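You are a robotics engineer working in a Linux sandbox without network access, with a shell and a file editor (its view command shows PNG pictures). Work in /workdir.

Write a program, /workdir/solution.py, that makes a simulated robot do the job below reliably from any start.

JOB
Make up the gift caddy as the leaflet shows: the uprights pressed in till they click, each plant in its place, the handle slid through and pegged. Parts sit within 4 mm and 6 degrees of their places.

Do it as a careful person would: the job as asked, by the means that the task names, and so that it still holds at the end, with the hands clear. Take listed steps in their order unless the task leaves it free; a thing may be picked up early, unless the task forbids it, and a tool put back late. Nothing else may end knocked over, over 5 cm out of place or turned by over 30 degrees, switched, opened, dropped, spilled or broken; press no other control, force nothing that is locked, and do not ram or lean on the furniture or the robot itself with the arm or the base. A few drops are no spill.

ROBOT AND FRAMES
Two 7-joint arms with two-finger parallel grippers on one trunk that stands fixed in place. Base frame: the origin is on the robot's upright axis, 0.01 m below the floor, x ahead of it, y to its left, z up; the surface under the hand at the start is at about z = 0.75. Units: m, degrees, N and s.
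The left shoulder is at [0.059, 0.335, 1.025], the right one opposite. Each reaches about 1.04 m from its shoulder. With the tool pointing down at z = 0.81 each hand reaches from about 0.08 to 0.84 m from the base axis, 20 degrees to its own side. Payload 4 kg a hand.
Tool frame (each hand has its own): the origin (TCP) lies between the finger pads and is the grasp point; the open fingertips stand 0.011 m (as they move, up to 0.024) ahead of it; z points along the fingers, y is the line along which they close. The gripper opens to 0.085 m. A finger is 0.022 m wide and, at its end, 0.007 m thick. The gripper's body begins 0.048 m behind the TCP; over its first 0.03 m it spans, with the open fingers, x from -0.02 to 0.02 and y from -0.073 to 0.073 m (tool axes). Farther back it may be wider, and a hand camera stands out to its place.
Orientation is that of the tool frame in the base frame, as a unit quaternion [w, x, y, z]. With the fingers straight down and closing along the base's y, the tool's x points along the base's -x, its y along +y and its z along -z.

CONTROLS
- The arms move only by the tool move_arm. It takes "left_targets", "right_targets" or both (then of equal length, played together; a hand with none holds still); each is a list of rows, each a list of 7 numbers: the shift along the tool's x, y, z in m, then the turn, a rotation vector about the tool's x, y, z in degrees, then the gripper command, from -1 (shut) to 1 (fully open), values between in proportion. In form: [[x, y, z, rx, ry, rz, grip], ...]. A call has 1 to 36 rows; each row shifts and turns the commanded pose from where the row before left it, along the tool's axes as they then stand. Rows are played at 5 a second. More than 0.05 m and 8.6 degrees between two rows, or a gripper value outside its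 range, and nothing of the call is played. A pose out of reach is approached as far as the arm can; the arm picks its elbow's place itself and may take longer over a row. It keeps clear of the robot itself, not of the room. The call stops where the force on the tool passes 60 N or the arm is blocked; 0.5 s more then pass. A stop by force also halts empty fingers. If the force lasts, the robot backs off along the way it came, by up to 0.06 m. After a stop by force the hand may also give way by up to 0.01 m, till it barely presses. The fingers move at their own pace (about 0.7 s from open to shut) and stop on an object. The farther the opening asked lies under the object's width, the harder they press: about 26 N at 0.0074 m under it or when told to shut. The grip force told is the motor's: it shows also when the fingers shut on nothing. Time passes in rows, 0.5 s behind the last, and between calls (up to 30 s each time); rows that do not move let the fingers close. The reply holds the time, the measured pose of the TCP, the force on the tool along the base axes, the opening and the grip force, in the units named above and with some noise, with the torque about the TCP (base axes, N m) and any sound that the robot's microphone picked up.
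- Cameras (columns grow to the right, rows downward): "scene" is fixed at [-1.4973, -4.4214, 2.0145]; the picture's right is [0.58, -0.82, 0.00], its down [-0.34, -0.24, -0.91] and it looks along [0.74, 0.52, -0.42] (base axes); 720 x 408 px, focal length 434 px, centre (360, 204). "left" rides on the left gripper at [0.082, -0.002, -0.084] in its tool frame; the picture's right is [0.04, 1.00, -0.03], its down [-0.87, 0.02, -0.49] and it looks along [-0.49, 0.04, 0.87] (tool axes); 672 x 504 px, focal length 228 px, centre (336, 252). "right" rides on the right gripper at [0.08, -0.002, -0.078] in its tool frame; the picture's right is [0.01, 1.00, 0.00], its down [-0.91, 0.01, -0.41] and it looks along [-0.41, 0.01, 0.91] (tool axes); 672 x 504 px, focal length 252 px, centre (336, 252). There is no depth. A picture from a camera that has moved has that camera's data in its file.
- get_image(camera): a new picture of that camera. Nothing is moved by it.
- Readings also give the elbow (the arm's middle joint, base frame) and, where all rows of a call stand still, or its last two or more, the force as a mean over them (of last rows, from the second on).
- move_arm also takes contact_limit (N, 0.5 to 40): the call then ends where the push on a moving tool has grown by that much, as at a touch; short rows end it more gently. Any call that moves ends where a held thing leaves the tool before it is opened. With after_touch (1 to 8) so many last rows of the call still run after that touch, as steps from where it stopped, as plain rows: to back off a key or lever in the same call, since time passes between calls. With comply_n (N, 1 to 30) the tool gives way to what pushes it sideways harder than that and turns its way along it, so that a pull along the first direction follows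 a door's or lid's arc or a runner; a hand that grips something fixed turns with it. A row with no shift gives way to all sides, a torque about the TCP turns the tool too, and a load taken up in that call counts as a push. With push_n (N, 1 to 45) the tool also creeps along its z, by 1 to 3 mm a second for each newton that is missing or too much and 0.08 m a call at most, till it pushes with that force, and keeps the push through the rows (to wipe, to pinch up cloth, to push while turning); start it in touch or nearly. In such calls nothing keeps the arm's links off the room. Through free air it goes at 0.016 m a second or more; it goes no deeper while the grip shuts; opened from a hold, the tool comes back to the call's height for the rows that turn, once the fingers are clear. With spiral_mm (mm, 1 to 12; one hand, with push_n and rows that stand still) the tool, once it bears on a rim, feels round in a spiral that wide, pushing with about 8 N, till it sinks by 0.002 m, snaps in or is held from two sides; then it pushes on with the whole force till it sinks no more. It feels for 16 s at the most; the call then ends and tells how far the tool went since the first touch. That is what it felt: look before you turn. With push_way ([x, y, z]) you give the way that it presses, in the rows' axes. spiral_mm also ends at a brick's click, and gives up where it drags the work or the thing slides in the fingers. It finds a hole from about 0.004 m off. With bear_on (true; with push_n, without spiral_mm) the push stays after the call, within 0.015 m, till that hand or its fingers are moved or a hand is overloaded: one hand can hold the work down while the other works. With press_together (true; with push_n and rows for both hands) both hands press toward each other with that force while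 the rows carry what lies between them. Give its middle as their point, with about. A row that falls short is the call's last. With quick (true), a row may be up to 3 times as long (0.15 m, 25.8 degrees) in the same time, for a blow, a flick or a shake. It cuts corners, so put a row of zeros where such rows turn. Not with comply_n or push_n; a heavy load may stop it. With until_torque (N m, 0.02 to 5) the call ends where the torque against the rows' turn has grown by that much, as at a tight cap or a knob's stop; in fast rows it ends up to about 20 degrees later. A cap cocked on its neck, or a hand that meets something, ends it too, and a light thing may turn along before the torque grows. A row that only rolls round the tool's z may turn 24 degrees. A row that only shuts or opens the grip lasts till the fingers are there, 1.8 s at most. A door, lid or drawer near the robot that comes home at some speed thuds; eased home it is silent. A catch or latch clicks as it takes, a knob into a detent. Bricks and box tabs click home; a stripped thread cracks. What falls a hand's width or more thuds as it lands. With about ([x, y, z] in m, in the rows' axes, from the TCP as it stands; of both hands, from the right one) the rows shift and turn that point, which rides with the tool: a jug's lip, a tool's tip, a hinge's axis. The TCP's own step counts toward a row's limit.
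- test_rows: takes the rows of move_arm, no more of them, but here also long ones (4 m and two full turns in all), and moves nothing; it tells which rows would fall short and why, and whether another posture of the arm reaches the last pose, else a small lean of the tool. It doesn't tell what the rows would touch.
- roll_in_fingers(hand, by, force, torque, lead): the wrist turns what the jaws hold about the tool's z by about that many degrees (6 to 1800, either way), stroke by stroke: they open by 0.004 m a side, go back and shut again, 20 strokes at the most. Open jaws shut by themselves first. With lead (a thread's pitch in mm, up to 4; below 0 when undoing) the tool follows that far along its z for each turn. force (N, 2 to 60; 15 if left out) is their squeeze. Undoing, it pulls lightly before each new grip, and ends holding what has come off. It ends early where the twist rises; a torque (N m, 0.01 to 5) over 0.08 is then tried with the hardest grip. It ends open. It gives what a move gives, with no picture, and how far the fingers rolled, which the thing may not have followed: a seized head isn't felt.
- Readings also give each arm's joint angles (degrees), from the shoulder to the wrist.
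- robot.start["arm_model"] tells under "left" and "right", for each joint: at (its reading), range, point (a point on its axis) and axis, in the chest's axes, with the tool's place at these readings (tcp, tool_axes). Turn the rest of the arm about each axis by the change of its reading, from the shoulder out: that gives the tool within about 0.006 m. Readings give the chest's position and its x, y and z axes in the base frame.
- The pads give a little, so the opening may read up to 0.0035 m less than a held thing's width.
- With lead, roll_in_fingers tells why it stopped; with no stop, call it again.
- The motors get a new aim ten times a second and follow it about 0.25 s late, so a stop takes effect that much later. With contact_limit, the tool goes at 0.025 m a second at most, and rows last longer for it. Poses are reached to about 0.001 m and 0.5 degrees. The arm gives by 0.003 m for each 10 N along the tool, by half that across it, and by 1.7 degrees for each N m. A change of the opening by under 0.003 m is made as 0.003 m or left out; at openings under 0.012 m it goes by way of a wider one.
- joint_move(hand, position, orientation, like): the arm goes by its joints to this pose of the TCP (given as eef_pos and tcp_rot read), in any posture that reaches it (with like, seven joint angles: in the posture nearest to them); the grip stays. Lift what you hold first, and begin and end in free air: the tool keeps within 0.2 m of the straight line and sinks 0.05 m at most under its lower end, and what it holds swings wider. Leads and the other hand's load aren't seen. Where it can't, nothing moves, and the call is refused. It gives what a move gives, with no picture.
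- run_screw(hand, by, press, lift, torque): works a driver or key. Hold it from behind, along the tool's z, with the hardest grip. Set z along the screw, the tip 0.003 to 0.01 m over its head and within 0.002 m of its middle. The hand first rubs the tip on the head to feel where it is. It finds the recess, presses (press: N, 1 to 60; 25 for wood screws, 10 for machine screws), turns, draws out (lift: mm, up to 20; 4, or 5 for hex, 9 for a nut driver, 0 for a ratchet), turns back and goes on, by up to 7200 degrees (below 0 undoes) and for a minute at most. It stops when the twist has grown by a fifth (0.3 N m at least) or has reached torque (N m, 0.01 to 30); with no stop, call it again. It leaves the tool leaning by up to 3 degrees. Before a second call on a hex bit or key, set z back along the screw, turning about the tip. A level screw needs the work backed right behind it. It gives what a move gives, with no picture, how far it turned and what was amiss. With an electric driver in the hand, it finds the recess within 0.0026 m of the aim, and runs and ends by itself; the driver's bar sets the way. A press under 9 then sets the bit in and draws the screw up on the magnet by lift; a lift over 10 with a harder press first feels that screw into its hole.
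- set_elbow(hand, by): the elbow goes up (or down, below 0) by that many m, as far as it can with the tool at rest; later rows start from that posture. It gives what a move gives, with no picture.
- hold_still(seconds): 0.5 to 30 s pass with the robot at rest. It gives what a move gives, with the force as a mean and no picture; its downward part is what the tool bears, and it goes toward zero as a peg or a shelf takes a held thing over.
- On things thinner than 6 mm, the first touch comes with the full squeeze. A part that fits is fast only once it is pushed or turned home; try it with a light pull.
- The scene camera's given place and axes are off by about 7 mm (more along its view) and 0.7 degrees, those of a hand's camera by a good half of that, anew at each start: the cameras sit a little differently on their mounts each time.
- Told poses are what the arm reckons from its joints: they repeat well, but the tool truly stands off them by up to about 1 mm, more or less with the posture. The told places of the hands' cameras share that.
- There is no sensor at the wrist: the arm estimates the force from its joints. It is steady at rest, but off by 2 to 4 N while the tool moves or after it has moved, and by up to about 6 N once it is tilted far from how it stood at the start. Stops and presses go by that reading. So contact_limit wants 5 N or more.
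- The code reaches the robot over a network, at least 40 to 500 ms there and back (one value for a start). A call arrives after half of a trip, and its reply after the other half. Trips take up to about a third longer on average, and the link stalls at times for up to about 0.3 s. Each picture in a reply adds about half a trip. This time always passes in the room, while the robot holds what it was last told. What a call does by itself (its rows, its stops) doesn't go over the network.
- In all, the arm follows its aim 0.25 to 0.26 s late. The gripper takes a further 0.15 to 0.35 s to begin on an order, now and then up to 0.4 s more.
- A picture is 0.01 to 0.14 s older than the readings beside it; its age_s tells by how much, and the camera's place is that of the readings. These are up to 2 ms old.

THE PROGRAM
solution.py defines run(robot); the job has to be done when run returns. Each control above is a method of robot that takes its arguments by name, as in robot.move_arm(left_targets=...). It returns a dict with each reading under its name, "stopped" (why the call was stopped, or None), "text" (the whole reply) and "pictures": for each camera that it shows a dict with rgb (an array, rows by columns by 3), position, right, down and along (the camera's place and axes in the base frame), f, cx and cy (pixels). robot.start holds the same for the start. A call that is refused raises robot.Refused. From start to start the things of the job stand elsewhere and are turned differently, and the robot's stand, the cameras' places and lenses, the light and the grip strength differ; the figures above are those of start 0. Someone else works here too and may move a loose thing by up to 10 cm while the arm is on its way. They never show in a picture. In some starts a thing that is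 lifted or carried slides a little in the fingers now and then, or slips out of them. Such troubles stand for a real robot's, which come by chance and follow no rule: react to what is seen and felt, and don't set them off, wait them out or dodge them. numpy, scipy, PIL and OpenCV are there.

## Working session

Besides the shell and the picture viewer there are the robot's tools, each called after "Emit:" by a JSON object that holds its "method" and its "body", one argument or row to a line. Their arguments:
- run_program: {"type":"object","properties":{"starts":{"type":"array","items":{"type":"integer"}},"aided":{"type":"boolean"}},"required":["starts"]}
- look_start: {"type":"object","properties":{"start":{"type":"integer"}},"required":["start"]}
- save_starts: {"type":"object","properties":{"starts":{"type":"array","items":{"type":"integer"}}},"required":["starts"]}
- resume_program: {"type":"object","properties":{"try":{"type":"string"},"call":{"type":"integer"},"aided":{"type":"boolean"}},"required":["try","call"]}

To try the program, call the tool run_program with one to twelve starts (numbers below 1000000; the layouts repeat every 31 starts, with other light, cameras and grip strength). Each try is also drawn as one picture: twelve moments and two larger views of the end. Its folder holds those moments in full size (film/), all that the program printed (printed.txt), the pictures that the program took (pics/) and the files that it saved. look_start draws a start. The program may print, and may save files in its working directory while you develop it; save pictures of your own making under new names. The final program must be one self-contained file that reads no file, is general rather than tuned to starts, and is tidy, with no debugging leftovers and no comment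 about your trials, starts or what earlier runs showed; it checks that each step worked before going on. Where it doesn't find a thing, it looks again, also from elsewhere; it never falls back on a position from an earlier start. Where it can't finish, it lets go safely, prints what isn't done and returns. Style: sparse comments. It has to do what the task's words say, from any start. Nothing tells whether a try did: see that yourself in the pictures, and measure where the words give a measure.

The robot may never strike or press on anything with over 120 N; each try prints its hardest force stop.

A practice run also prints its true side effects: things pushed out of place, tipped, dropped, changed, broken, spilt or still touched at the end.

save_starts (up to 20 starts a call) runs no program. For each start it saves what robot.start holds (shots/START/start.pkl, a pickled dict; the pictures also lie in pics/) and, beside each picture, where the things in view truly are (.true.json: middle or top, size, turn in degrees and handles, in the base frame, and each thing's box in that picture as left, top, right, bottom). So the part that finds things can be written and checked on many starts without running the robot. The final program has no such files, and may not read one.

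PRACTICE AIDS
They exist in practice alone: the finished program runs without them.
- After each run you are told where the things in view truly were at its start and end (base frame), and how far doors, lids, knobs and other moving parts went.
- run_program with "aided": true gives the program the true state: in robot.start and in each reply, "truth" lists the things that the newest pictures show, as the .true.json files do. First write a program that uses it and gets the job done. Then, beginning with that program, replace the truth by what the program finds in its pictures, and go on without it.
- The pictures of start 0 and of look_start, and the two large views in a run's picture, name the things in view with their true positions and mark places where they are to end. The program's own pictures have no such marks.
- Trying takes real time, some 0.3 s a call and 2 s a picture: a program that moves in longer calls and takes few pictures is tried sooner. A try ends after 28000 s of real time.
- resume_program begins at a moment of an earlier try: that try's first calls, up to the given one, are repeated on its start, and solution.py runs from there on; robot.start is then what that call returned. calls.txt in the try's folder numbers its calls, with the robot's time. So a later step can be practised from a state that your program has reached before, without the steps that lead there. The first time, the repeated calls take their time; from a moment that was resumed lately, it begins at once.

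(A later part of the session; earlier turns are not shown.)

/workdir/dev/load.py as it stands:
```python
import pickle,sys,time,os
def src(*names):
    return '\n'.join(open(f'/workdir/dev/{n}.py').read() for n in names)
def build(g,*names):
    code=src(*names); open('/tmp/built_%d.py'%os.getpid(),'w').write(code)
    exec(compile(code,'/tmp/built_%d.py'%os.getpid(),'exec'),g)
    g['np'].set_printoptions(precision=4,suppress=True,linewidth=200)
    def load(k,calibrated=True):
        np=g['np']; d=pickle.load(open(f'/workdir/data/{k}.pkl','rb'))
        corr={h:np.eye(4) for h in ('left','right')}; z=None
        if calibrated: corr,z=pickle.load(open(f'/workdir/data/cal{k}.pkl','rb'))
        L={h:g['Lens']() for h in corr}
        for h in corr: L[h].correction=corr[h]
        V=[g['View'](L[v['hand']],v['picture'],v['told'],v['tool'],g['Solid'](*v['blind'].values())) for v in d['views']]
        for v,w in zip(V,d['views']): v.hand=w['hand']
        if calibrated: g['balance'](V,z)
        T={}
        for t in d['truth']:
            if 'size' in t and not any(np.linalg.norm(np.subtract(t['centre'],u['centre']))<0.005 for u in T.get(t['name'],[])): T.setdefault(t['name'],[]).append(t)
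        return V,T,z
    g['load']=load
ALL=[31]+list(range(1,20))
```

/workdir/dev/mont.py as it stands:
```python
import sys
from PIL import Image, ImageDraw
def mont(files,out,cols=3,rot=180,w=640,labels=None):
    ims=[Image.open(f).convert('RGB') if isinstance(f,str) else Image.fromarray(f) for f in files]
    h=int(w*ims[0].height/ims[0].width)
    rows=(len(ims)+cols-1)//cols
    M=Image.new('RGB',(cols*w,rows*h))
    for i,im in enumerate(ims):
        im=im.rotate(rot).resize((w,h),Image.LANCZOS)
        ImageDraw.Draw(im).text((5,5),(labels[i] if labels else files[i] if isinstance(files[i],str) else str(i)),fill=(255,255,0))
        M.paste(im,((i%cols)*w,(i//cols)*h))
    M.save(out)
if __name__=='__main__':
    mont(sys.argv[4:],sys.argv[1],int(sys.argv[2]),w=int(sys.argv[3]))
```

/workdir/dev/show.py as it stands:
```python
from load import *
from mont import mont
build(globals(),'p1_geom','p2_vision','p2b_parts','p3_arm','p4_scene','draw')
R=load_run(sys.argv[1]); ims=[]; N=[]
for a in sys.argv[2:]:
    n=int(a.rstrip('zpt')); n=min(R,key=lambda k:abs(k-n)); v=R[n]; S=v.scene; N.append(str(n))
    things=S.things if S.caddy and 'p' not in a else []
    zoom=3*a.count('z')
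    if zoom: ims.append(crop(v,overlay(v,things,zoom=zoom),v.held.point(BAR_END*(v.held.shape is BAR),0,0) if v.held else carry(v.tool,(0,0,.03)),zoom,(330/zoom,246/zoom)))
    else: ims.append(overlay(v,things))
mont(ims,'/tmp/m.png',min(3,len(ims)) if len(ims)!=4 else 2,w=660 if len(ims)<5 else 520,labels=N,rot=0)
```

```bash
cd /workdir/dev; cat p2b_parts.py
```

```text
# ---------------------------------------------------------------- the kit's shapes, at their nominal size

def edge(p, q, m, n, crease, step):
    """Samples of an edge: point, tangent, both faces' normals, and whether it shows even as a mere crease."""
    count, span = max(int(dist(p, q) / step) + 1, min(int(dist(p, q) / step * 2.5), 8)), np.subtract(q, p)
    return [np.r_[p + span * t, unit(span), m, n, crease] for t in (np.arange(count) + 0.5) / count]


def loft(ring_a, ring_b, ends=(True, True), sides=True, creases=False, step=0.005):
    """The edges between two polygons. Seen from ring_b's side they run anticlockwise round a body, clockwise round a hole."""
    a, b = np.array(ring_a, float), np.array(ring_b, float)
    axis, walls = unit(b.mean(0) - a.mean(0)), unit(np.cross(np.roll(a, -1, 0) - a, b - a))
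    rows = []
    for i in range(len(a)):
        rows += edge(a[i - 1], a[i], walls[i - 1], -axis, False, step) * ends[0]
        rows += edge(b[i - 1], b[i], walls[i - 1], axis, creases, step) * ends[1]
        rows += edge(a[i], b[i], walls[i - 1], walls[i], False, step) * sides
    return np.array(rows)


def oblong(a, b, centre=(0, 0)):
    return np.array([(-a, -b), (a, -b), (a, b), (-a, b)]) + centre


def circle(radius, centre=(0, 0), count=24):
    t = np.arange(count) * 2 * np.pi / count
    return np.c_[np.cos(t), np.sin(t)] * radius * (1 + 3.3 / count ** 2) + centre


def prism(polygon, low, high, axis=2, **options):
    rings = [np.roll(np.c_[polygon, np.full(len(polygon), v)], axis + 1, 1) for v in (low, high)]
    return loft(*rings, **options)


class Shape:
    """`cover` is what of the solid is surely opaque, `core` are points well inside it, `turns` leave it the same
    and `rests` are the ways to set it down."""

    def __init__(self, name, stuff, solid, outline, cover=None, core=(), turns=(np.eye(3),), grips=(), rests=(np.eye(4),)):
        self.name, self.stuff, self.solid, self.outline = name, stuff, solid, np.concatenate(outline)
        self.cover, self.core, self.rests = cover or solid, np.array(core), rests
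        self.grips = sorted(grips, key=lambda grip: grip.cost)
        self.turns, self.round = np.array([frame(R=R) for R in turns]), len(turns) > 4
        corners = solid.balls()[0] if len(solid.radius) else np.zeros((1, 3))
        self.middle, self.size = (corners.max(0) + corners.min(0)) / 2, np.ptp(corners, axis=0)


class Grip:
    """The pads close along `across` on `spot`, and their tips reach `past` it. The tool leans about that line."""

    def __init__(self, spot, across, towards, lean, width, past, cost=0.0):
        self.spot, self.lean, self.width, self.past = np.array(spot), lean, width, past
        self.axes = turn(across, lean) @ np.c_[np.cross(across, towards), across, towards]
        self.cost = cost + abs(lean) / 60

    def pose(self, scale):
        """The tool in the thing's frame."""
        return frame(self.spot * scale + (self.past - fingertip(self.width * scale)) * self.axes[:, 2], self.axes)


def shallow(spot, across, towards, lean, width, depth, cost):
    """A grip on something flat: the fingertips' leading corners go `depth` past the spot."""
    x = turn(across, lean) @ np.cross(across, towards)
    aside = 0.011 * (x * np.sign(x @ towards) if abs(lean) > 40 else abs(x @ towards) * np.array(towards))
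    return Grip(np.add(spot, np.multiply(depth, towards)) - aside, across, towards, lean, width, 0.0, cost)


def bar_grips(*spots):
    return [shallow((x, 0, 0), s * across, towards, lean, width, depth, cost) for x in spots
            for across, towards, width, depth, cost in ((Y, -Z, 0.016, 0.007, 0.0), (Z, Y, 0.02, 0.0055, 1.0))
            for s in (1, -1) for lean in leans(0, 12, 24, 36)]


def leans(*sizes):
    return sorted({s * size for size in sizes for s in (1, -1)})


def spins(count):
    return [turn(Z, k * 360 / count) for k in range(count)]


CADDY_TOP, POT_FLOOR, SLOT_X, SLOT_FLOOR = 0.040, 0.006, 0.1133, 0.0055
POT_X, POT_Y = 0.068, 0.044
UPRIGHT_TOP, WINDOW_Z, IN_HOLDER = 0.188, 0.160, 0.004
BAR_END, BAR_HOLE = 0.154, 0.133
PIN, PEG_TOP = 0.0267, 0.0432
WALLS = dict(ends=(False, False), step=0.0018)
RIM = dict(ends=(False, True), sides=False, creases=True)

CADDY = Shape(
    "caddy", "green", box((-0.128, -0.082, 0), (0.128, 0.082, CADDY_TOP)),
    [prism(oblong(0.128, 0.082), 0, CADDY_TOP, ends=(False, True), creases=True, step=0.007)]
    + [prism(circle(0.02635, (x, y))[::-1], 0, CADDY_TOP, step=0.01, **RIM) for x in (-POT_X, 0, POT_X) for y in (-POT_Y, POT_Y)]
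    + [prism(oblong(0.0063, 0.0285, (x, 0))[::-1], 0, CADDY_TOP, **RIM) for x in (-SLOT_X, SLOT_X)],
    core=list(itertools.product((-0.12, -0.1, -0.034, 0.034, 0.1, 0.12), (-0.074, 0.074), (0.037,))), turns=spins(2))
UPRIGHT = Shape(
    "upright", "wood", box((-0.006, -0.028, 0), (0.006, 0.028, 0.171)) + box((-0.006, -0.019, 0.171), (0.006, 0.019, UPRIGHT_TOP)),
    [prism([(-0.028, 0), (0.028, 0), (0.028, 0.171), (0.014, UPRIGHT_TOP), (-0.014, UPRIGHT_TOP), (-0.028, 0.171)],
           -0.006, 0.006, 0, step=0.004),
     prism(oblong(0.0085, 0.0105, (0, WINDOW_Z))[::-1], -0.006, 0.006, 0, sides=False, step=0.003)],
    union([box((-0.006, -0.028, 0), (0.006, 0.028, 0.1495)), box((-0.006, -0.014, 0.1705), (0.006, 0.014, UPRIGHT_TOP))]
          + [box((-0.006, s * 0.0085, 0.1495), (0.006, s * 0.028, 0.171)) for s in (1, -1)]),
    list(itertools.product((0,), (-0.018, 0.018), np.arange(0.05, 0.18, 0.02))), spins(2),
    [Grip((0, 0, 0.168), X, -Z, lean, 0.012, 0.024) for lean in leans(0, 12, 24, 36, 50)]
    + [Grip((0, 0, 0.156), Y, -Z, lean, 0.056, 0.016, 0.4) for lean in leans(0, 12, 24, 36)]
    + [shallow((0, 0, 0.15), s * Y, X, s * lean, 0.056, 0.004, 0.5) for s in (1, -1) for lean in (25, 41, 53, 65)]
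    + [shallow((0, 0, z), s * Y, X, lean, 0.056, 0.004, 1.5) for z in (0.06, 0.094, 0.13) for s in (1, -1) for lean in leans(0, 25)],
    [frame(), frame((0.094, 0, 0.006), turn(Y, -90))])
BAR = Shape(
    "handle", "wood", box((-BAR_END, -0.008, -0.01), (BAR_END, 0.008, 0.01)),
    [prism(oblong(0.008, 0.01), -BAR_END, BAR_END, 0, step=0.004)]
    + [prism(circle(0.00355, (x, 0), 12)[::-s], -s * 0.01, s * 0.01, **RIM) for x in (-BAR_HOLE, BAR_HOLE) for s in (1, -1)],
    None, np.outer(np.linspace(-0.145, 0.145, 16), X), spins(2) + [turn(X, 180), turn(Y, 180)],
    bar_grips(-0.141), [frame(0.01 * Z), frame(0.008 * Z, turn(X, 90))])
PEG = Shape(
    "peg", "red", drum(0.008, PIN, PEG_TOP) + drum(0.0028, 0, PIN),
    [prism(circle(0.008), PIN + 0.001, PEG_TOP - 0.001, **WALLS), prism(circle(0.0028), 0.0015, PIN, **WALLS),
     prism(circle(0.0076), PIN + 0.0004, PEG_TOP - 0.0004, sides=False),
     prism(circle(0.0023, count=16), 0.0004, PIN, ends=(True, False), sides=False)],
    drum(0.0072, PIN + 0.0005, PEG_TOP - 0.0005) + drum(0.002, 0.001, PIN), np.c_[circle(0.003, count=4), np.full(4, 0.035)], spins(24),
    [Grip((x, 0, 0.035), Y, -Z, lean, 0.016, 0.006, abs(x) * 50) for x in (-0.003, 0, 0.003) for lean in leans(0, 12, 24, 35, 45, 58)]
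    + [shallow((0, 0, 0.036), s * Y, X, s * lean, 0.016, 0.005, 0.5 if lean > 40 else 2.0)
       for s in (1, -1) for lean in (-25, 0, 25, 45, 58, 70)],
    [frame(), frame((0.02, 0, 0.008), turn(Y, -90))])
POT = loft(np.c_[circle(0.02025), np.zeros(24)], np.c_[circle(0.027), np.full(24, 0.052)], ends=(True, False), step=0.004)
POT_RINGS = np.array([(x, y, z) for z, r, n in ((0.002, 0.014, 8), (0.052, 0.021, 16), (0.1, 0.004, 4)) for x, y in circle(r, count=n)])
WHITE, PURPLE, RED = PLANTS = [
    Shape(name, "plant", drum(0.023, 0, 0.03) + drum(0.028, 0.03, top - 0.015) + drum(0.023, 0.1, top), [POT], drum(0.027, 0.055, top - 0.01),
          [(x, y, z) for z, r in ((0.048, 0.017), (0.06, 0.012), (0.08, 0.006)) for x, y in circle(r, count=6)], spins(24),
          [Grip((0, 0, top - 0.04), Y, -Z, lean, 0.053, 0.02) for lean in leans(0, 12, 24, 36, 50)]
          + [Grip((0, 0, z), Y, -Z, lean, 0.053, 0.014, 0.5) for z in (0.044, 0.075) for lean in leans(65, 80, 110)],
          [frame(), frame((0.06, 0, 0.0201), turn(Y, -83))])
    for name, top in (("white heather", 0.1335), ("purple heather", 0.139), ("red cyclamen", 0.1175))]
PADS = Shape("pads", "plant", NOTHING, [
    edge(np.multiply(p, (1, s, 1)), np.multiply(q, (1, s, 1)), np.multiply(m, (1, s, 1)), X, True, 0.0015)
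    for s in (1, -1) for p, q, m in [((0.011, 0.0440, -0.025), (0.011, 0.0440, 0.004), Y),
                                     ((0.011, 0.04925, -0.025), (0.011, 0.04925, -0.004), -Y),
                                     ((0.011, 0.0452, -0.0268), (0.011, 0.0482, -0.0268), Z),
                                     ((-0.011, 0.0426, -0.02), (-0.011, 0.0426, 0.005), -Y),
                                     ((-0.006, 0.0426, 0.0104), (0.006, 0.0426, 0.0104), Z)]])
LEAN = turn(Y, 29.5)
SHEET = prism(oblong(0.21, 0.146, (0, 0.146)), 0, 0.002, 0, step=0.01)
SHEET[:, :12] = (SHEET[:, :12].reshape(-1, 3) @ LEAN.T).reshape(-1, 12)
LEAFLET = Shape("leaflet", "paper", box((0, -0.213, -0.004), (0.006, 0.213, 0.298)).at(frame(R=LEAN)), [SHEET], NOTHING)


class Thing:
    def __init__(self, shape, pose, scale=1.0):
        self.shape, self.pose, self.scale = shape, pose, scale

    @property
    def middle(self):
        return self.point(*self.shape.middle)

    @property
    def solid(self):
        return self.shape.solid.at(self.pose, self.scale)

    def near(self, point, radius):
        """The same thing with only that part of its outline."""
        shape = copy(self.shape)
        shape.outline = shape.outline[np.linalg.norm(carry(self.pose, shape.outline[:, :3] * self.scale) - point, axis=1) < radius]
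        return Thing(shape, self.pose, self.scale)

    def point(self, *local):
        return carry(self.pose, np.multiply(local, self.scale))

    def like(self, pose):
        """That one of its like sides whose axes are nearest to the pose's."""
        sides = self.pose @ self.shape.turns
        return sides[(sides[:, :3, :3] * pose[:3, :3]).sum((1, 2)).argmax()]


# ---------------------------------------------------------------- finding things

def hull(views, stuff, points, cover=NOTHING):
    """Near 1 where the views agree on that stuff and none looks through to the bench."""
    flat = np.reshape(points, (-1, 3))
    yes, seen, solid = np.zeros(len(flat)), np.full(len(flat), 0.1), np.ones(len(flat))
    others = {"paper": ["bench"], "bench": ["pale"], "wood": ["bench", "pale", "green"]}.get(stuff, ["bench", "pale"])
    for view in views:
        k = np.flatnonzero(solid > 0.05)
        pixels, masks = view.project(flat[k]), view.masks
        weight = sample(view.clear, pixels) * np.minimum(0.55 / np.linalg.norm(flat[k] - view.eye, axis=-1), 1) ** 2
        weight[weight > 0] *= ~cover.hides(view.eye, flat[k[weight > 0]], 0.004)
        if stuff == "wood":
            weight *= view.on_level(pixels, 0.74)[:, 0] < WALL
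        yes[k] += weight * sample(masks[stuff], pixels)
        seen[k] += weight
        solid[k] *= 1 - 0.6 * weight * sample(np.max([masks[o] for o in others], 0) * (1 - masks[stuff]), pixels)
    return (solid * np.minimum(1.3 * yes / seen, 1)).astype(np.float32).reshape(np.shape(points)[:-1])


def search(views, stuff, solid, levels, table, yaws=(0,), count=1, apart=0.03, area=BENCH, cover=NOTHING, step=0.003):
    """Slides a solid over the bench; returns the best places as (score, pose)."""
    if count < 1:
        return []
    radius = (np.abs(solid.centre[:, :2]).sum(1) + np.linalg.norm(solid.half, axis=1) + solid.radius).max() + 0.02
    radius = np.ceil(radius / step) * step
    slices = [hull(views, stuff, ground(*area, step, table + z), cover) for z in levels]
    best, best_yaw = np.full(slices[0].shape, -1.0), np.zeros(slices[0].shape)
    for yaw in yaws:
        score = 0
        for z, seen in zip(levels, slices):
            d = solid.at(frame(R=turn(Z, yaw))).distance(ground((-radius,) * 2, (radius + step / 2,) * 2, step, z))
            inside, outside = d < 0.001, (d > 0.005) & (d < 0.015)
            score = score + cv2.filter2D(seen, -1, (inside / inside.sum() - outside / outside.sum()).astype(np.float32),
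                                         borderType=cv2.BORDER_CONSTANT) / len(levels)
        best_yaw[score > best], best = yaw, np.maximum(best, score)
    grid, found = ground(*area, step, table), []
    for _ in range(count):
        k = np.unravel_index(best.argmax(), best.shape)
        found.append((float(best[k]), frame(grid[k], turn(Z, best_yaw[k]))))
        best[np.linalg.norm(grid - grid[k], axis=-1) < apart] = -1
    return found


def tumble(views, shape, scale, blob, obstacles, cover, rng):
    """Turns and shifts a shape till it fills a blob of its stuff; returns the best poses as (score, pose)."""
    step, reach = (0.002 if shape is PEG else 0.004), shape.size * scale / 2 + 0.016
    low = blob.min(0) - 0.02
    grid = np.stack(np.meshgrid(*map(np.arange, low, blob.max(0) + 0.02, [step] * 3), indexing="ij"), -1)
    seen = np.where(obstacles.distance(grid) < 0, -0.5, hull(views, shape.stuff, grid, cover))
    cloud = rng.uniform(-reach, reach, (20000, 3))
    depth = shape.solid.at(frame(-shape.middle * scale), scale).distance(cloud)
    probes = np.r_[cloud[depth < 0][:100], cloud[(depth > 1.5 * step) & (depth < 4 * step)][:100]]

    def rate(at, R):
        cells = (probes @ R.as_matrix().swapaxes(1, 2) + at[:, None] - low) / step
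        filled = ndimage.map_coordinates(seen, np.moveaxis(cells, -1, 0), order=1)
        return filled[:, :100].mean(1) - filled[:, 100:].clip(0).mean(1)

    at, R = rng.choice(blob, 6000), Rotation.from_quat(rng.normal(size=(6000, 4)))
    best = np.argsort(-rate(at, R))[:16]
    for size in np.geomspace(1, 0.1, 24):
        parents, jolt = np.repeat(best, 60), size * rng.uniform(0, 1, (960, 1)) * (np.arange(960)[:, None] % 60 > 0)
        at = at[parents] + R[parents].apply(rng.normal(size=(960, 3)) * jolt * reach / 4)
        R = R[parents] * Rotation.from_rotvec(rng.normal(size=(960, 3)) * jolt * reach / reach.max() * 0.6)
        scores = rate(at, R)
        best = scores.reshape(16, 60).argmax(1) + np.arange(0, 960, 60)
    return [(scores[k], frame(at[k], R[k].as_matrix()) @ frame(-shape.middle * scale)) for k in best[np.argsort(-scores[best])[:4]]]


class Edges:
    """Where a view shows a thing's edges, searched within `reach` pixels of where they should be."""

    def __init__(self, view, thing, reach, cover=NOTHING):
        outline, T = thing.shape.outline, thing.pose
        points = carry(T, outline[:, :3] * thing.scale)
        tangent, m, n = (outline[:, k:k + 3] @ T[:3, :3].T for k in (3, 6, 9))
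        sight = unit(view.eye - points)
        facing = np.stack([(m * sight).sum(1), (n * sight).sum(1)])
        keep = np.flatnonzero((facing.max(0) > 0) & ((facing.min(0) < 0) | (outline[:, 12] > 0))
                              & (np.abs((tangent * sight).sum(1)) < 0.97) & view.framed(view.project(points)))
        if thing.shape is not PADS:
            doubtful = keep[sample(view.clear, view.project(points[keep])) < 0.9]
            keep = np.setdiff1d(keep, doubtful[view.blind.hides(view.eye, points[doubtful], 0.0012)])
        outward = unit(m + n)[keep]
        keep = keep[~(cover + thing.shape.cover.at(T, thing.scale)).hides(view.eye, points[keep] + 0.0005 * outward)]
        pixels = view.project(points[keep])
        along = unit(view.project(points[keep] + 0.001 * tangent[keep]) - pixels)
        normal = along[:, ::-1] * (1, -1)
        body = np.where(outline[keep, 12:] > 0, m[keep], (m + n)[keep])
        normal *= np.sign((normal * (view.project(points[keep] + 0.0003 * body) - pixels)).sum(1, keepdims=True) + 1e-9)

        offsets = np.arange(-reach - 3, reach + 3.1, 0.5)
        spots = pixels[:, None] + offsets[:, None] * normal[:, None]
        strip = np.mean([sample(view.smooth, spots + t * along[:, None]) for t in (-1, 0, 1)], 0)
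        slope = np.linalg.norm(strip[:, 6:-4] - strip[:, 4:-6], axis=-1)
        slope = np.pad(slope, ((0, 0), (5, 5)))
        like = sample(view.masks[thing.shape.stuff], spots)
        inner, outer = np.roll(like, 5, 1), np.roll(like, -6, 1)
        peak = (slope >= np.roll(slope, 1, 1)) & (slope >= np.roll(slope, -1, 1)) & (np.abs(offsets) <= reach)
        score = peak * np.sqrt(slope) * (0.1 + inner) * (1.3 - outer) * np.exp(-(offsets / reach) ** 2)
        k, rows = score.argmax(1).clip(1, len(offsets) - 2), np.arange(len(keep))
        before, at, after = (slope[rows, k + d] for d in (-1, 0, 1))
        shift = offsets[k] + np.clip(0.25 * (after - before) / np.maximum(2 * at - before - after, 1e-6), -0.5, 0.5)
        good = (score[rows, k] > 0) & (at > 2.5) & view.framed(pixels + shift[:, None] * normal, 4)
        self.view, self.expected = view, len(keep)
        self.local, self.normal = outline[keep[good], :3], normal[good]
        self.target = ((pixels * normal).sum(1) + shift)[good]
        self.weight = np.minimum(at / 10, 1)[good] ** 0.5 * (0.4 + 0.6 * inner[rows, k][good])

    def misses(self, pose, scale):
        return (self.view.project(carry(pose, self.local * scale)) * self.normal).sum(1) - self.target


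def nudge(x):
    """A frame from a shift in mm and a turn in degrees."""
    return frame(np.multiply(x[:3], 0.001), turn(x[3:6], 1))


def solve(residuals, play, spread, start):
    """Robust least squares; `play` is how far each unknown may plausibly be from zero."""
    play = np.array(play, float) + 1e-9
    x = start / play
    for _ in range(5):
        r = residuals(x * play)
        J = np.stack([(residuals((x + 0.01 * e) * play) - r) / 0.01 for e in np.eye(len(x))], 1)
        w = 0.25 / (spread ** 2 + r ** 2)
        H = J.T @ (J * w[:, None]) + np.eye(len(x))
        x = x - np.linalg.solve(H, J.T @ (w * r) + x)
    return x * play


ON_BENCH = (20, 20, 0.2, 0.05, 0.05, 10)


def fit(views, thing, play=ON_BENCH, reaches=(8, 4, 2), cover=NOTHING, axes=None, stretch=0.0):
    """Moves the thing onto its edges in the views. Returns the share of its outline that was found there."""
    first, scale = thing.pose, thing.scale
    axes = frame(first[:3, 3]) if axes is None else axes

    def pose(x):
        return axes @ nudge(x) @ inv(axes) @ first

    x = np.zeros(7)
    for reach in reaches:
        edges = [Edges(view, thing, reach, cover) for view in views]
        if sum(len(e.local) for e in edges) < 8:
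            return 0.0
        x = solve(lambda x: np.concatenate([e.misses(pose(x), scale + x[6]) * e.weight for e in edges]), [*play, stretch], reach / 6, x)
        thing.pose, thing.scale = pose(x), scale + x[6]
    return sum((np.abs(e.misses(thing.pose, thing.scale)) < 0.8).sum() for e in edges) / sum(e.expected for e in edges)


def fit_bar(views, bar, cover, point):
    """Fits the threaded handle, which may have slid lengthwise, by its end nearest to a point."""
    side = np.sign((point - bar.middle) @ bar.pose[:3, 0])
    hole, tries = bar.point(side * BAR_HOLE, 0, 0.01), []
    for slide in leans(0, 0.003, 0.006, 0.009, 0.012, 0.015, 0.018):
        end = bar.near(hole, 0.05)
        end.pose = end.pose @ frame(slide * X)
        fit(views, end, (3, 1, 1, 0.2, 0.1, 0.1), (5, 3, 2), cover, frame(hole, bar.pose[:3, :3]))
        end.shape.outline = end.shape.outline[np.abs(end.shape.outline[:, 3]) < 0.99]
        tries.append((fit(views, copy(end), np.zeros(6), (3,), cover) - abs(slide) * 5, end.pose))
    quality, bar.pose = max(tries, key=lambda pair: pair[0])
    return quality


def in_sight(views, thing, cover):
    """Whether enough of the thing's outline should show to go by."""
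    return sum(Edges(view, thing, 2, cover).expected for view in views) > min(60, len(thing.shape.outline) / 8)


def register(view, thing, cover):
    """Takes out what is left of a view's error near a thing whose place is known."""
    seen = copy(thing)
    middle = carry(thing.pose, thing.shape.outline[:, :3].mean(0) * thing.scale)
    if fit([view], seen, (1.2, 1.2, 1.2, 0.1, 0.1, 0.1), (4, 2), cover, frame(middle)) > 0.4:
        view.told = thing.pose @ inv(seen.pose) @ view.told


def find_mount(views):
    """Shifts a camera till the open fingers are where it sees them."""
    view, ticks = views[0], np.arange(-0.015, 0.0151, 0.001)
    grey = cv2.GaussianBlur(np.median([v.smooth.mean(-1) for v in views], 0), (0, 0), 1.2)
    shifts = np.array(list(itertools.product(ticks[5:-5], ticks[5:-5], ticks)))
    contrast = 0
    for side in (1, -1):
        points = carry(view.tool, PADS.outline[:, :3] + side * 0.001 * PADS.outline[:, 6:9])
        contrast += side * np.log(sample(grey, view.project(points - (shifts @ view.camera[:3, :3].T)[:, None])) + 4).sum(1)
    view.lens.correction = view.lens.correction @ frame(shifts[contrast.argmax()])


def settle(views, things, table, reaches):
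    """Adjusts the cameras' mounts, the kit's size and the things on the bench together; returns the bench's height."""
    lenses = list(dict.fromkeys(v.lens for v in views))
    mounts, poses, scale = [lens.correction for lens in lenses], [t.pose for t in things], things[0].scale

    def apply(x):
        moves = x[2:].reshape(-1, 6)
        for lens, mount, move in zip(lenses, mounts, moves):
            lens.correction = mount @ nudge(move)
        for thing, pose, move in zip(things, poses, moves[len(lenses):]):
            thing.scale = scale + x[1]
            at = np.r_[pose[:2, 3], table + x[0] / 1000 + (pose[2, 3] - table) * thing.scale / scale]
            thing.pose = frame(at) @ nudge(move) @ frame(R=pose[:3, :3])

    def residuals(x):
        apply(x)
        return np.concatenate([e.misses(t.pose, t.scale) * e.weight for t, e in edges])

    play = [5, 0.03] + [3, 3, 3, 0.5, 0.5, 0.5] * len(lenses)
    play += [p for t in things for p in (5, 5, 0.1, *[1 if t.shape is UPRIGHT else 0.03] * 2, 3)]
    x = np.zeros(len(play))
    for reach in reaches:
        edges = [(t, Edges(v, t, reach, union(o.solid for o in things if o is not t))) for t in things for v in views]
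        edges += [(t, Edges(v, t, min(reach, 4))) for v in views for t in [Thing(PADS, v.tool)]]
        edges = [(t, e) for t, e in edges if len(e.local)]
        x = solve(residuals, play, reach / 6, x)
        apply(x)
    return table + x[0] / 1000
```

```bash
cd /workdir/dev; python show.py 028_start11 489 499 504 511 567 582; cat > tl.py <<'E'
import pickle,sys
D=pickle.load(open(f'/workdir/runs/{sys.argv[1]}/views.pkl','rb')); last={}
for d in D:
    for t in d['truth'] or []:
        if t['name'] in sys.argv[2:] and 'centre' in t:
            c=[round(v*1000,1) for v in t['centre']]
            if t['name'] not in last or max(abs(a-b) for a,b in zip(c,last[t['name']]))>1.0: print(d['n'],t['name'],c,t.get('turn'),t.get('tilt')); last[t['name']]=c
E
python tl.py 028_start11 "handle bar" "plant caddy" | head -30
```

```text
7 plant caddy [553.0, -307.0, 768.0] None 0
7 handle bar [420.0, -145.0, 758.0] None 0
389 handle bar [519.0, -18.0, 914.0] None 0
399 handle bar [522.0, -40.0, 916.0] None 0
404 handle bar [546.0, -246.0, 915.0] None 0
411 handle bar [548.0, -267.0, 915.0] None 0
417 handle bar [552.0, -306.0, 915.0] None 0
499 handle bar [552.0, -300.0, 915.0] None 0
567 handle bar [553.0, -307.0, 915.0] None 0
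582 plant caddy [553.0, -305.0, 768.0] None 0
582 handle bar [551.0, -298.0, 915.0] None 0
639 handle bar [552.0, -306.0, 915.0] None 0
654 handle bar [553.0, -318.0, 915.0] None 0
669 handle bar [554.0, -330.0, 915.0] None 0
684 handle bar [555.0, -340.0, 915.0] None 0
699 handle bar [556.0, -350.0, 915.0] None 0
810 handle bar [556.0, -345.0, 915.0] None 0
825 handle bar [556.0, -349.0, 915.0] None 0
855 handle bar [557.0, -358.0, 908.0] None 7
870 handle bar [559.0, -359.0, 908.0] None 7
979 plant caddy [551.0, -305.0, 768.0] None 0
979 handle bar [558.0, -357.0, 908.0] None 7
1041 handle bar [557.0, -354.0, 907.0] None 7
1108 plant caddy [550.0, -302.0, 768.0] None 0
1108 handle bar [556.0, -350.0, 907.0] None 7
1123 plant caddy [550.0, -298.0, 768.0] None 0
1123 handle bar [556.0, -346.0, 907.0] None 7
1153 plant caddy [550.0, -312.0, 768.0] None 0
1153 handle bar [555.0, -360.0, 908.0] None 6
```

View /tmp/m.png

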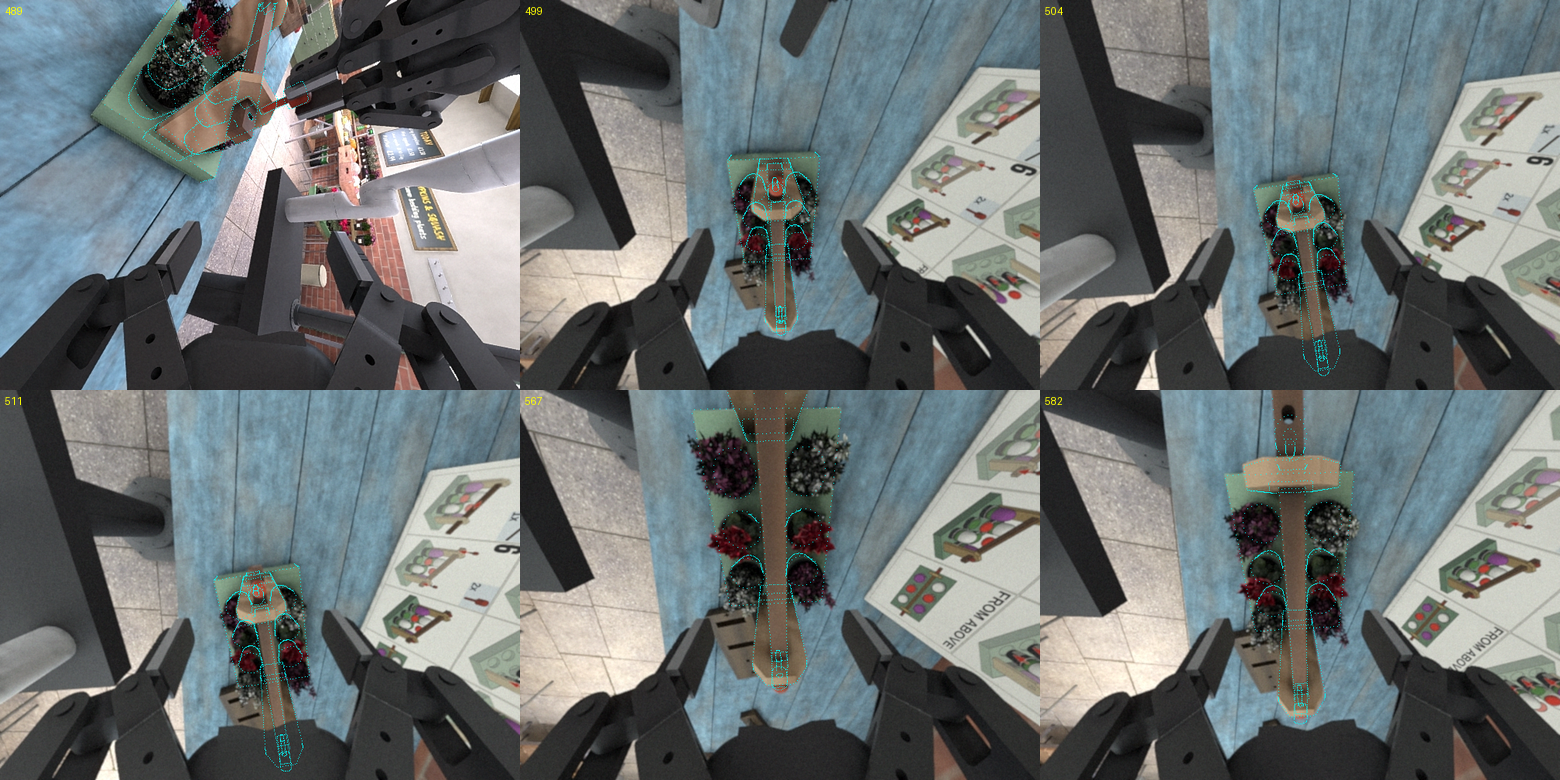

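```bash
cd /workdir/runs; awk '$1>=178 && $1<=268' 028_start11/log.txt | grep -v "check.*heather\|check.*cyclamen\|refit caddy" | cut -c1-130; cd ../dev; for k in 13 15; do echo == $k; python tl.py 028_start$k "plant caddy"; grep -E "PLAN|TROUBLE|push" ../runs/028_start$k/log.txt | cut -c1-110; done
```

```text
178 334 PLAN right white heather [615.9 -34.3] w53 lean 0 short 0 worth 6.5 seat [-68.0 44.0 6.0]
186 349 feel False -0.1173 [0.9 0.5 -1.0]
193 357 grip 49.6 53.75 29.6
203 372 poise [-0.3 0.2 -0.1]
204 375 feel True 15.19 [-0.9 0.2 0.9]
205 376 feel True 15.19 [-0.7 -0.6 0.2]
206 378 feel True 15.19 [-0.5 -0.1 1.1]
206 378 down 11.25
213 390 watch left [12.8 167.4 63.9]
213 390 in hand white heather q0.82 d [-1.0 -2.4 -0.3] [-0.1 1.0 -0.0] err [1.1 1.3 0.5] tilt 0
213 390 miss [1.4 1.7] 49.38
218 397 poise [0.5 1.1 -0.2]
219 399 feel True 15.98 [0.6 -0.9 0.7]
220 401 feel True 16.18 [0.0 -0.5 1.7]
221 402 feel True 16.18 [1.3 0.1 1.2]
221 402 down 12.37
225 405 in hand white heather q0.87 d [0.2 0.2 -0.2] [-0.2 -0.5 -0.0] err [0.4 1.4 1.0] tilt 1
225 405 miss [0.3 -0.8] 49.04
229 410 poise [-0.1 -0.7 -0.8]
230 413 feel True 14.97 [-1.3 -1.2 0.8]
231 414 feel True 14.87 [-1.1 -0.8 0.3]
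232 416 feel True 14.87 [-0.8 -0.8 -0.2]
232 416 down 11.63
236 418 in hand white heather q0.82 d [0.0 0.3 0.1] [-0.1 -0.2 -0.0] err [0.7 2.3 0.6] tilt 1
236 418 miss [0.4 -0.8] 49.43
240 424 poise [-0.6 0.4 -0.7]
241 427 feel True 14.96 [0.7 -1.1 -0.1]
242 428 feel True 14.96 [0.6 -0.4 1.8]
243 430 feel True 15.06 [2.0 -0.2 1.8]
243 430 down 11.53
247 432 in hand white heather q0.65 d [0.8 2.5 2.1] [-2.1 -1.0 -0.0] err [0.2 6.5 2.3] tilt 1
247 432 miss [-1.1 -2.5] 51.22
247 432 TROUBLE the white heather doesn't go in
248 436 PLAN right white heather [588.6 -230.7] w53 lean 0 short 0 worth 6.1 seat [-68.0 44.0 6.0]
258 458 watch left [57.0 117.3 50.6]
258 458 in hand white heather q0.79 d [-1.0 -1.9 -2.6] [3.2 -1.2 -0.0] err [-0.2 0.7 0.1] tilt 3
258 458 miss [1.3 1.6] 147
263 467 poise [0.1 0.6 -0.2]
264 470 feel False 3.492 [-1.2 -1.2 5.3]
264 470 down -0.3047
== 13
6 plant caddy [536.0, -241.0, 768.0] None 0
337 plant caddy [538.0, -234.0, 768.0] None 0
351 plant caddy [540.0, -229.0, 768.0] None 0
43 88 PLAN right upright [569.3 -500.0] w12 lean 0 short 0 worth 6.4 seat [-113.3 0.0 5.5]
75 168 push 15 None [-0.2 -0.2 15.7] [] [1.0 1.4 -0.6]
76 170 push 25 None [-3.2 -2.0 25.8] ['snap'] [-0.2 0.7 -1.7]
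79 174 PLAN right upright [568.7 -566.5] w12 lean 0 short 0 worth 6.3 seat [113.3 0.0 5.5]
110 224 push 15 None [-0.2 0.2 15.8] [] [0.6 1.1 -5.2]
111 226 push 25 None [-3.6 -0.1 24.4] ['snap'] [0.6 1.5 -6.0]
114 230 PLAN right red cyclamen [461.2 82.1] w53 lean 0 short 0 worth 6.5 seat [0.0 44.0 6.0]
144 277 PLAN right white heather [441.5 -2.1] w53 lean 0 short 0 worth 6.6 seat [-68.0 44.0 6.0]
178 330 PLAN right purple heather [656.6 51.9] w53 lean 24 short 0 worth 6.0 seat [68.0 44.0 6.0]
209 379 PLAN left purple heather [568.3 237.8] w53 lean -12 short 0 worth 6.3 seat [-68.0 -44.0 6.0]
241 438 PLAN right white heather [541.6 85.9] w53 lean -12 short 0 worth 6.0 seat [68.0 -44.0 6.0]
276 507 PLAN right red cyclamen [461.7 225.6] w53 lean 12 short 16 worth 5.0 seat [0.0 -44.0 6.0]
307 556 PLAN right handle [367.6 -242.8] w16 lean -36 short 0 worth 4.7 seat [0.0 0.0 165.5]
384 704 PLAN right peg [547.5 -712.2] w16 lean 0 short 3 worth 5.6 seat [-133.0 0.0 148.8]
429 795 push 8 None [0.2 -2.2 7.7] [] [0.5 0.5 -0.2]
432 799 PLAN right peg [418.3 -488.8] w16 lean 0 short 3 worth 5.6 seat [133.0 0.0 148.8]
476 877 push 8 None [-1.0 0.2 7.8] [] [0.1 0.4 -1.9]
== 15
6 plant caddy [659.0, -93.0, 761.0] None 0
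351 plant caddy [661.0, -89.0, 761.0] None 0
363 plant caddy [662.0, -83.0, 761.0] None 0
43 80 PLAN right upright [732.1 -318.6] w12 lean 24 short 0 worth 6.0 seat [-113.3 0.0 5.5]
75 150 push 15 None [-3.1 -0.6 14.4] ['snap'] [1.2 0.1 -5.2]
78 154 PLAN right upright [714.4 -379.1] w12 lean 12 short 0 worth 6.6 seat [113.3 0.0 5.5]
109 194 push 15 None [-1.7 0.0 15.4] [] [1.3 2.0 -2.5]
110 196 push 25 None [-5.1 -2.0 25.0] ['snap'] [0.6 1.0 -3.5]
113 200 PLAN right white heather [545.1 81.7] w53 lean -24 short 0 worth 6.3 seat [-68.0 44.0 6.0]
144 246 PLAN right red cyclamen [522.7 277.9] w53 lean 24 short 0 worth 5.7 seat [0.0 44.0 6.0]
175 293 PLAN left purple heather [700.0 136.8] w53 lean 50 short 16 worth 4.7 seat [68.0 44.0 6.0]
213 353 PLAN left purple heather [547.2 373.7] w53 lean -12 short 0 worth 6.4 seat [-68.0 -44.0 6.0]
246 409 PLAN left red cyclamen [682.8 335.8] w53 lean 12 short 16 worth 4.6 seat [0.0 -44.0 6.0]
276 451 PLAN left white heather [593.5 237.8] w53 lean -12 short 0 worth 5.2 seat [68.0 -44.0 6.0]
306 497 PLAN right handle [526.3 -178.3] w16 lean -12 short 0 worth 5.2 seat [0.0 0.0 165.5]
381 645 PLAN right peg [663.9 -516.4] w16 lean 35 short 16 worth 4.6 seat [-133.0 0.0 148.8]
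425 730 push 8 None [-1.5 0.1 8.1] [] [0.2 -0.2 -0.4]
428 733 PLAN right peg [788.3 -126.5] w16 lean 12 short 3 worth 4.2 seat [133.0 0.0 148.8]
472 807 push 8 None [-1.6 -0.4 7.6] [] [0.4 -0.4 -1.2]
```

```bash
cd /workdir/runs; awk '$1>=307 && $1<=384' 028_start13/log.txt | grep -v "check.*heather\|check.*cyclamen\|refit handle" | cut -c1-130;  echo; awk '$1>=320 && $1<=381' 028_start15/log.txt | grep -v "check.*heather\|check.*cyclamen\|refit handle" | cut -c1-130
```

```text
307 556 refit caddy q0.80 d [-0.4 0.3 0.1] [-0.0 -0.0 0.1] err [-1.5 -0.2 0.2] tilt 0
307 556 PLAN right handle [367.6 -242.8] w16 lean -36 short 0 worth 4.7 seat [0.0 0.0 165.5]
316 574 feel False 0.482 [-0.3 -0.2 -1.8]
317 576 grip 16.3 16.28 23.9
327 598 watch left [-138.3 113.5 15.9]
331 608 watch left [-57.1 61.7 111.7]
331 608 refit caddy q0.83 d [0.2 0.0 -0.2] [-0.0 0.0 0.1] err [-1.3 -0.2 -0.0] tilt 0
331 608 post upright q1.00 d [0.7 -0.1 0.2] [-0.0 0.0 -0.3] err [-0.7 0.0 5.1] tilt 0
331 608 in hand handle q0.69 d [1.1 -2.0 -3.0] [0.4 0.1 -0.4] err [1.0 -1.4 -2.2] tilt 0
331 608 tip [-4.6 1.9 7.7] [-0.3 0.1 0.8]
335 614 poise [0.4 0.2 0.2]
336 616 feel False 2.516 [-2.1 -4.5 0.5]
337 616 refit caddy q0.87 d [2.8 6.1 0.0] [0.0 -0.0 0.1] err [-1.6 -0.1 -0.0] tilt 0
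337 616 post upright q1.00 d [0.2 -0.5 -1.1] [-0.1 0.0 -0.2] err [-0.5 -0.3 4.0] tilt 0
337 616 in hand handle q0.93 d [-1.1 1.3 1.7] [-0.6 0.3 0.5] err [0.8 -0.3 -0.7] tilt 1
337 616 in 6.694
342 625 watch left [-81.6 102.1 50.4]
345 632 watch left [-57.4 61.4 112.0]
345 632 refit caddy q0.81 d [0.0 -0.1 0.0] [-0.0 -0.0 -0.0] err [-1.5 -0.2 -0.0] tilt 0
345 632 post upright q1.00 d [-0.2 0.5 1.0] [-0.0 -0.0 0.0] err [-0.8 0.1 5.0] tilt 0
345 632 in hand handle q0.87 d [0.5 0.1 0.2] [-0.1 -0.1 -0.1] err [1.2 -0.4 0.0] tilt 1
345 632 tip [1.3 -0.5 -0.0] [0.6 -0.1 -0.1]
349 637 poise [0.3 -0.2 0.6]
350 639 feel False 2.742 [-2.2 -4.4 0.7]
351 639 refit caddy q0.72 d [2.4 5.5 -0.0] [-0.0 0.0 0.2] err [-1.1 0.3 -0.0] tilt 0
351 639 post upright q1.00 d [0.1 -0.4 -1.6] [-0.0 0.0 0.0] err [-0.9 0.0 3.4] tilt 0
351 639 in hand handle q0.95 d [-0.4 -0.1 0.3] [-0.2 0.0 0.1] err [1.0 -0.8 0.3] tilt 0
351 639 in 6.513
355 646 watch left [-80.9 102.0 50.5]
359 655 watch left [-17.9 106.4 143.7]
359 655 refit caddy q0.92 d [0.5 0.4 0.1] [-0.0 -0.0 -0.0] err [-0.7 0.7 0.0] tilt 0
359 655 post upright q1.00 d [0.2 -0.3 -3.0] [-0.0 -0.0 0.0] err [-0.3 0.2 0.5] tilt 0
359 655 in hand handle q0.84 d [0.4 0.8 0.3] [0.1 -0.2 0.0] err [0.3 0.3 0.6] tilt 0
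359 655 tip [1.3 -0.6 -5.3] [0.3 0.2 -0.3]
363 661 poise [-0.0 -0.3 0.4]
364 662 feel False -0.6046 [-0.3 0.0 0.1]
365 662 refit caddy q0.87 d [-0.1 -0.0 -0.1] [0.0 -0.0 -0.0] err [-0.7 0.6 -0.0] tilt 0
365 662 post upright q1.00 d [0.3 -0.2 -1.2] [0.0 -0.0 0.1] err [-0.2 -0.1 -0.8] tilt 0
365 662 in hand handle q0.97 d [0.2 -0.9 -2.1] [-0.0 -0.2 -0.1] err [1.0 0.2 -1.4] tilt 0
365 662 in -2.263
372 684 watch left [-113.1 65.3 49.8]
375 691 watch left [-49.2 10.5 130.5]
375 691 refit caddy q0.85 d [0.1 -0.1 0.2] [0.0 -0.0 -0.1] err [-0.6 0.5 0.1] tilt 0
375 691 post upright q1.00 d [-0.3 -0.3 1.2] [-0.1 0.1 0.6] err [-0.9 0.2 0.7] tilt 0
375 691 in hand handle q0.93 d [-0.2 0.3 0.9] [-0.2 0.4 -0.0] err [-0.5 0.4 0.5] tilt 1
375 691 tip [0.4 -0.2 1.9] [0.5 -0.2 -0.1]
377 695 feel False 0.2094 [0.1 -0.8 0.8]
378 695 refit caddy q0.83 d [0.2 0.5 -0.0] [-0.0 0.0 0.1] err [-0.4 1.1 0.1] tilt 0
378 695 post upright q1.00 d [0.7 -0.5 -1.1] [-0.0 0.0 -0.2] err [-0.1 0.3 -0.5] tilt 0
378 695 in hand handle q0.95 d [-0.3 0.8 -1.1] [-0.2 0.1 0.2] err [-0.2 0.4 0.7] tilt 0
378 695 in -2.096
384 704 refit caddy q0.88 d [-0.1 -0.1 0.2] [-0.0 0.0 -0.0] err [-0.4 1.0 0.3] tilt 0
384 704 check handle q0.93 d [-0.3 -0.3 -0.3] [0.1 -0.1 -0.1] err [0.1 0.3 0.6] tilt 0
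384 704 off [0.6 0.4 -0.7]
384 704 PLAN right peg [547.5 -712.2] w16 lean 0 short 3 worth 5.6 seat [-133.0 0.0 148.8]

328 540 watch left [-131.7 46.6 11.9]
331 547 watch left [-82.5 20.5 111.5]
331 547 refit caddy q0.81 d [-0.0 -1.0 0.6] [0.0 -0.0 -0.2] err [-0.4 -1.0 1.8] tilt 0
331 547 post upright q1.00 d [-1.2 1.1 -0.8] [0.0 -0.0 0.5] err [-1.3 0.2 2.3] tilt 0
331 547 in hand handle q0.71 d [1.5 13.0 -0.5] [-0.3 -0.1 0.4] err [2.8 12.6 1.6] tilt 0
331 547 tip [1.9 -0.4 2.8] [0.4 0.3 -0.6]
335 552 poise [-0.2 0.1 -0.2]
336 553 feel False -0.2445 [-0.7 -0.3 -0.1]
337 553 refit caddy q0.75 d [-0.1 -0.1 0.4] [-0.0 -0.0 -0.0] err [-0.4 -1.1 2.2] tilt 0
337 553 post upright q1.00 d [0.1 0.0 0.3] [-0.0 -0.0 -0.1] err [-1.3 0.2 2.9] tilt 0
337 553 in hand handle q0.75 d [1.3 -0.3 -1.2] [-0.1 -0.0 -0.4] err [3.7 12.1 0.4] tilt 0
337 553 in -2.018
344 578 watch left [-139.5 -1.9 12.3]
348 586 watch left [-49.5 11.0 130.8]
348 586 refit caddy q0.81 d [0.6 1.3 -0.1] [-0.0 0.0 0.2] err [0.2 0.2 2.1] tilt 0
348 586 post upright q1.00 d [-0.9 0.0 0.7] [0.0 -0.0 0.4] err [0.1 -0.3 8.9] tilt 0
348 586 in hand handle q0.78 d [-4.1 -11.9 -0.6] [0.1 0.1 0.5] err [-0.1 0.3 0.3] tilt 0
348 586 tip [0.4 -0.2 7.6] [2.3 -0.5 -0.1]
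350 591 feel False 2.733 [-0.8 -4.8 1.9]
351 591 refit caddy q0.76 d [1.6 4.2 -0.2] [-0.0 0.0 -0.0] err [-0.2 0.4 1.9] tilt 0
351 591 post upright q1.00 d [-1.9 -0.2 -0.3] [0.0 -0.0 0.1] err [-2.2 -1.3 8.4] tilt 0
351 591 in hand handle q1.00 d [-0.4 -0.2 0.2] [-0.3 0.1 0.1] err [-0.4 0.3 1.1] tilt 2
351 591 in 4.38
356 602 watch left [-139.7 -1.9 12.3]
360 610 watch left [-48.8 10.7 130.2]
360 610 refit caddy q0.88 d [0.2 -0.0 -0.2] [-0.0 0.0 -0.0] err [0.0 0.4 1.7] tilt 0
360 610 post upright q1.00 d [0.5 0.4 -1.2] [0.0 -0.0 0.4] err [-0.5 -1.0 7.0] tilt 0
360 610 in hand handle q0.74 d [0.3 -0.3 0.1] [-0.4 0.5 -0.2] err [-0.3 -0.5 2.3] tilt 2
360 610 tip [-2.0 0.4 -0.5] [-0.2 0.0 0.6]
362 614 feel False 1.526 [-0.1 -4.2 -0.7]
363 614 refit caddy q0.81 d [1.3 5.3 -0.1] [0.0 -0.0 -0.1] err [0.4 -0.3 1.6] tilt 0
363 614 post upright q1.00 d [0.2 0.4 -2.2] [0.0 -0.0 0.2] err [-0.7 -0.4 4.8] tilt 0
363 614 in hand handle q1.00 d [0.6 0.2 1.7] [-0.3 -0.0 -0.1] err [1.0 -0.4 3.1] tilt 2
363 614 in 5.201
368 624 watch left [-139.5 -1.7 12.7]
372 633 watch left [-49.0 10.7 130.5]
372 633 refit caddy q0.83 d [0.0 -0.2 -0.0] [-0.0 0.0 0.1] err [0.4 -0.5 1.6] tilt 0
372 633 post upright q1.00 d [0.1 -0.3 -2.9] [-0.1 -0.0 0.2] err [-0.7 -0.7 1.9] tilt 0
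372 633 in hand handle q0.76 d [-0.3 -0.6 -1.7] [0.3 -0.1 0.1] err [-0.0 -0.4 2.4] tilt 2
372 633 tip [0.7 -0.1 -5.4] [-1.5 0.3 -0.2]
374 637 feel False -0.3406 [-2.2 -0.2 -0.4]
375 637 refit caddy q0.88 d [0.1 0.2 -0.1] [-0.0 0.0 0.0] err [0.5 -0.3 1.5] tilt 0
375 637 post upright q1.00 d [0.1 0.0 -0.3] [-0.0 -0.0 -0.4] err [-0.6 -0.4 1.5] tilt 0
375 637 in hand handle q0.95 d [0.1 0.4 -1.2] [-0.2 0.1 -0.0] err [-0.1 -0.3 0.6] tilt 0
375 637 in -2.823
381 645 refit caddy q0.76 d [0.8 1.4 0.3] [-0.0 0.0 0.1] err [1.3 1.2 1.8] tilt 0
381 645 check handle q0.89 d [-0.2 -0.5 -0.7] [0.4 -0.2 -0.1] err [0.9 1.6 0.0] tilt 0
381 645 off [0.5 -0.2 -1.5]
381 645 PLAN right peg [663.9 -516.4] w16 lean 35 short 16 worth 4.6 seat [-133.0 0.0 148.8]
```

```bash
cd /workdir/dev; grep -n "def hand_solid" -B8 -A32 p1_geom.py; sed -n 204,208p ../runs/028_start11/calls.txt | cut -c1-400
```

```text
183-                + box((0.04, -0.036, -0.158), (0.068, 0.036, -0.138), 0.011))
184-
185-
186-@lru_cache(None)
187-def hand_balls(mm, step=0.012):
188-    return (fingers(mm) + HAND_BODY + HAND_CAMERAS + rod((0, 0, -0.3), (0, 0, -0.32), 0.056)).balls(step)
189-
190-
191:def hand_solid(width):
192-    return fingers(round(width * 1000)) + HAND_BODY
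193-
194-
195-UPPER_ARM, FOREARM, WRIST_TO_TCP = 0.420, 0.3135, 0.3095
196-JOINT_LOW = np.array([-175, -126, -175, 12, -175, -117, -175.0])
197-JOINT_HIGH = np.array([175, 126, 175, 145, 175, 117, 175.0])
198-FLANGE = np.diag([-1.0, -1.0, 1.0])
199-
200-
201-def zyz(a, b, c):
202-    angles = np.stack(np.broadcast_arrays(a, b, c), -1)
203-    return Rotation.from_euler("ZYZ", angles.reshape(-1, 3), degrees=True).as_matrix().reshape(angles.shape + (3,))
204-
205-
206-def zyz_angles(R, branch):
207-    a = np.arctan2(branch * R[..., 1, 2], branch * R[..., 0, 2])
208-    c = np.arctan2(branch * R[..., 2, 1], -branch * R[..., 2, 0])
209-    return np.degrees(a), branch * np.degrees(np.arccos(np.clip(R[..., 2, 2], -1, 1))), np.degrees(c)
210-
211-
212-class Chain:
213-    """An arm as a ball shoulder, an elbow and a ball wrist. A style is (elbow swivel, wrist branch)."""
214-    STYLES = np.array(list(itertools.product((-35, -20, -5, 10, 25, 40, 55, 70), (1, -1))), float)
215-
216-    def __init__(self, side, shoulder):
217-        self.side, self.shoulder = side, shoulder
218-
219-    def forward(self, q):
220-        """Tool poses, elbows and wrists."""
221-        q, s = np.moveaxis(np.asarray(q, float), -1, 0), self.side
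222-        upper = zyz(-s * q[0], q[1], s * q[2])
223-        fore = upper @ zyz(0.0, q[3], 0.0)
204 375.2 s move_arm
205 376.5 s move_arm
206 377.9 s move_arm
207 379.4 s move_arm
208 380.4 s move_arm
```

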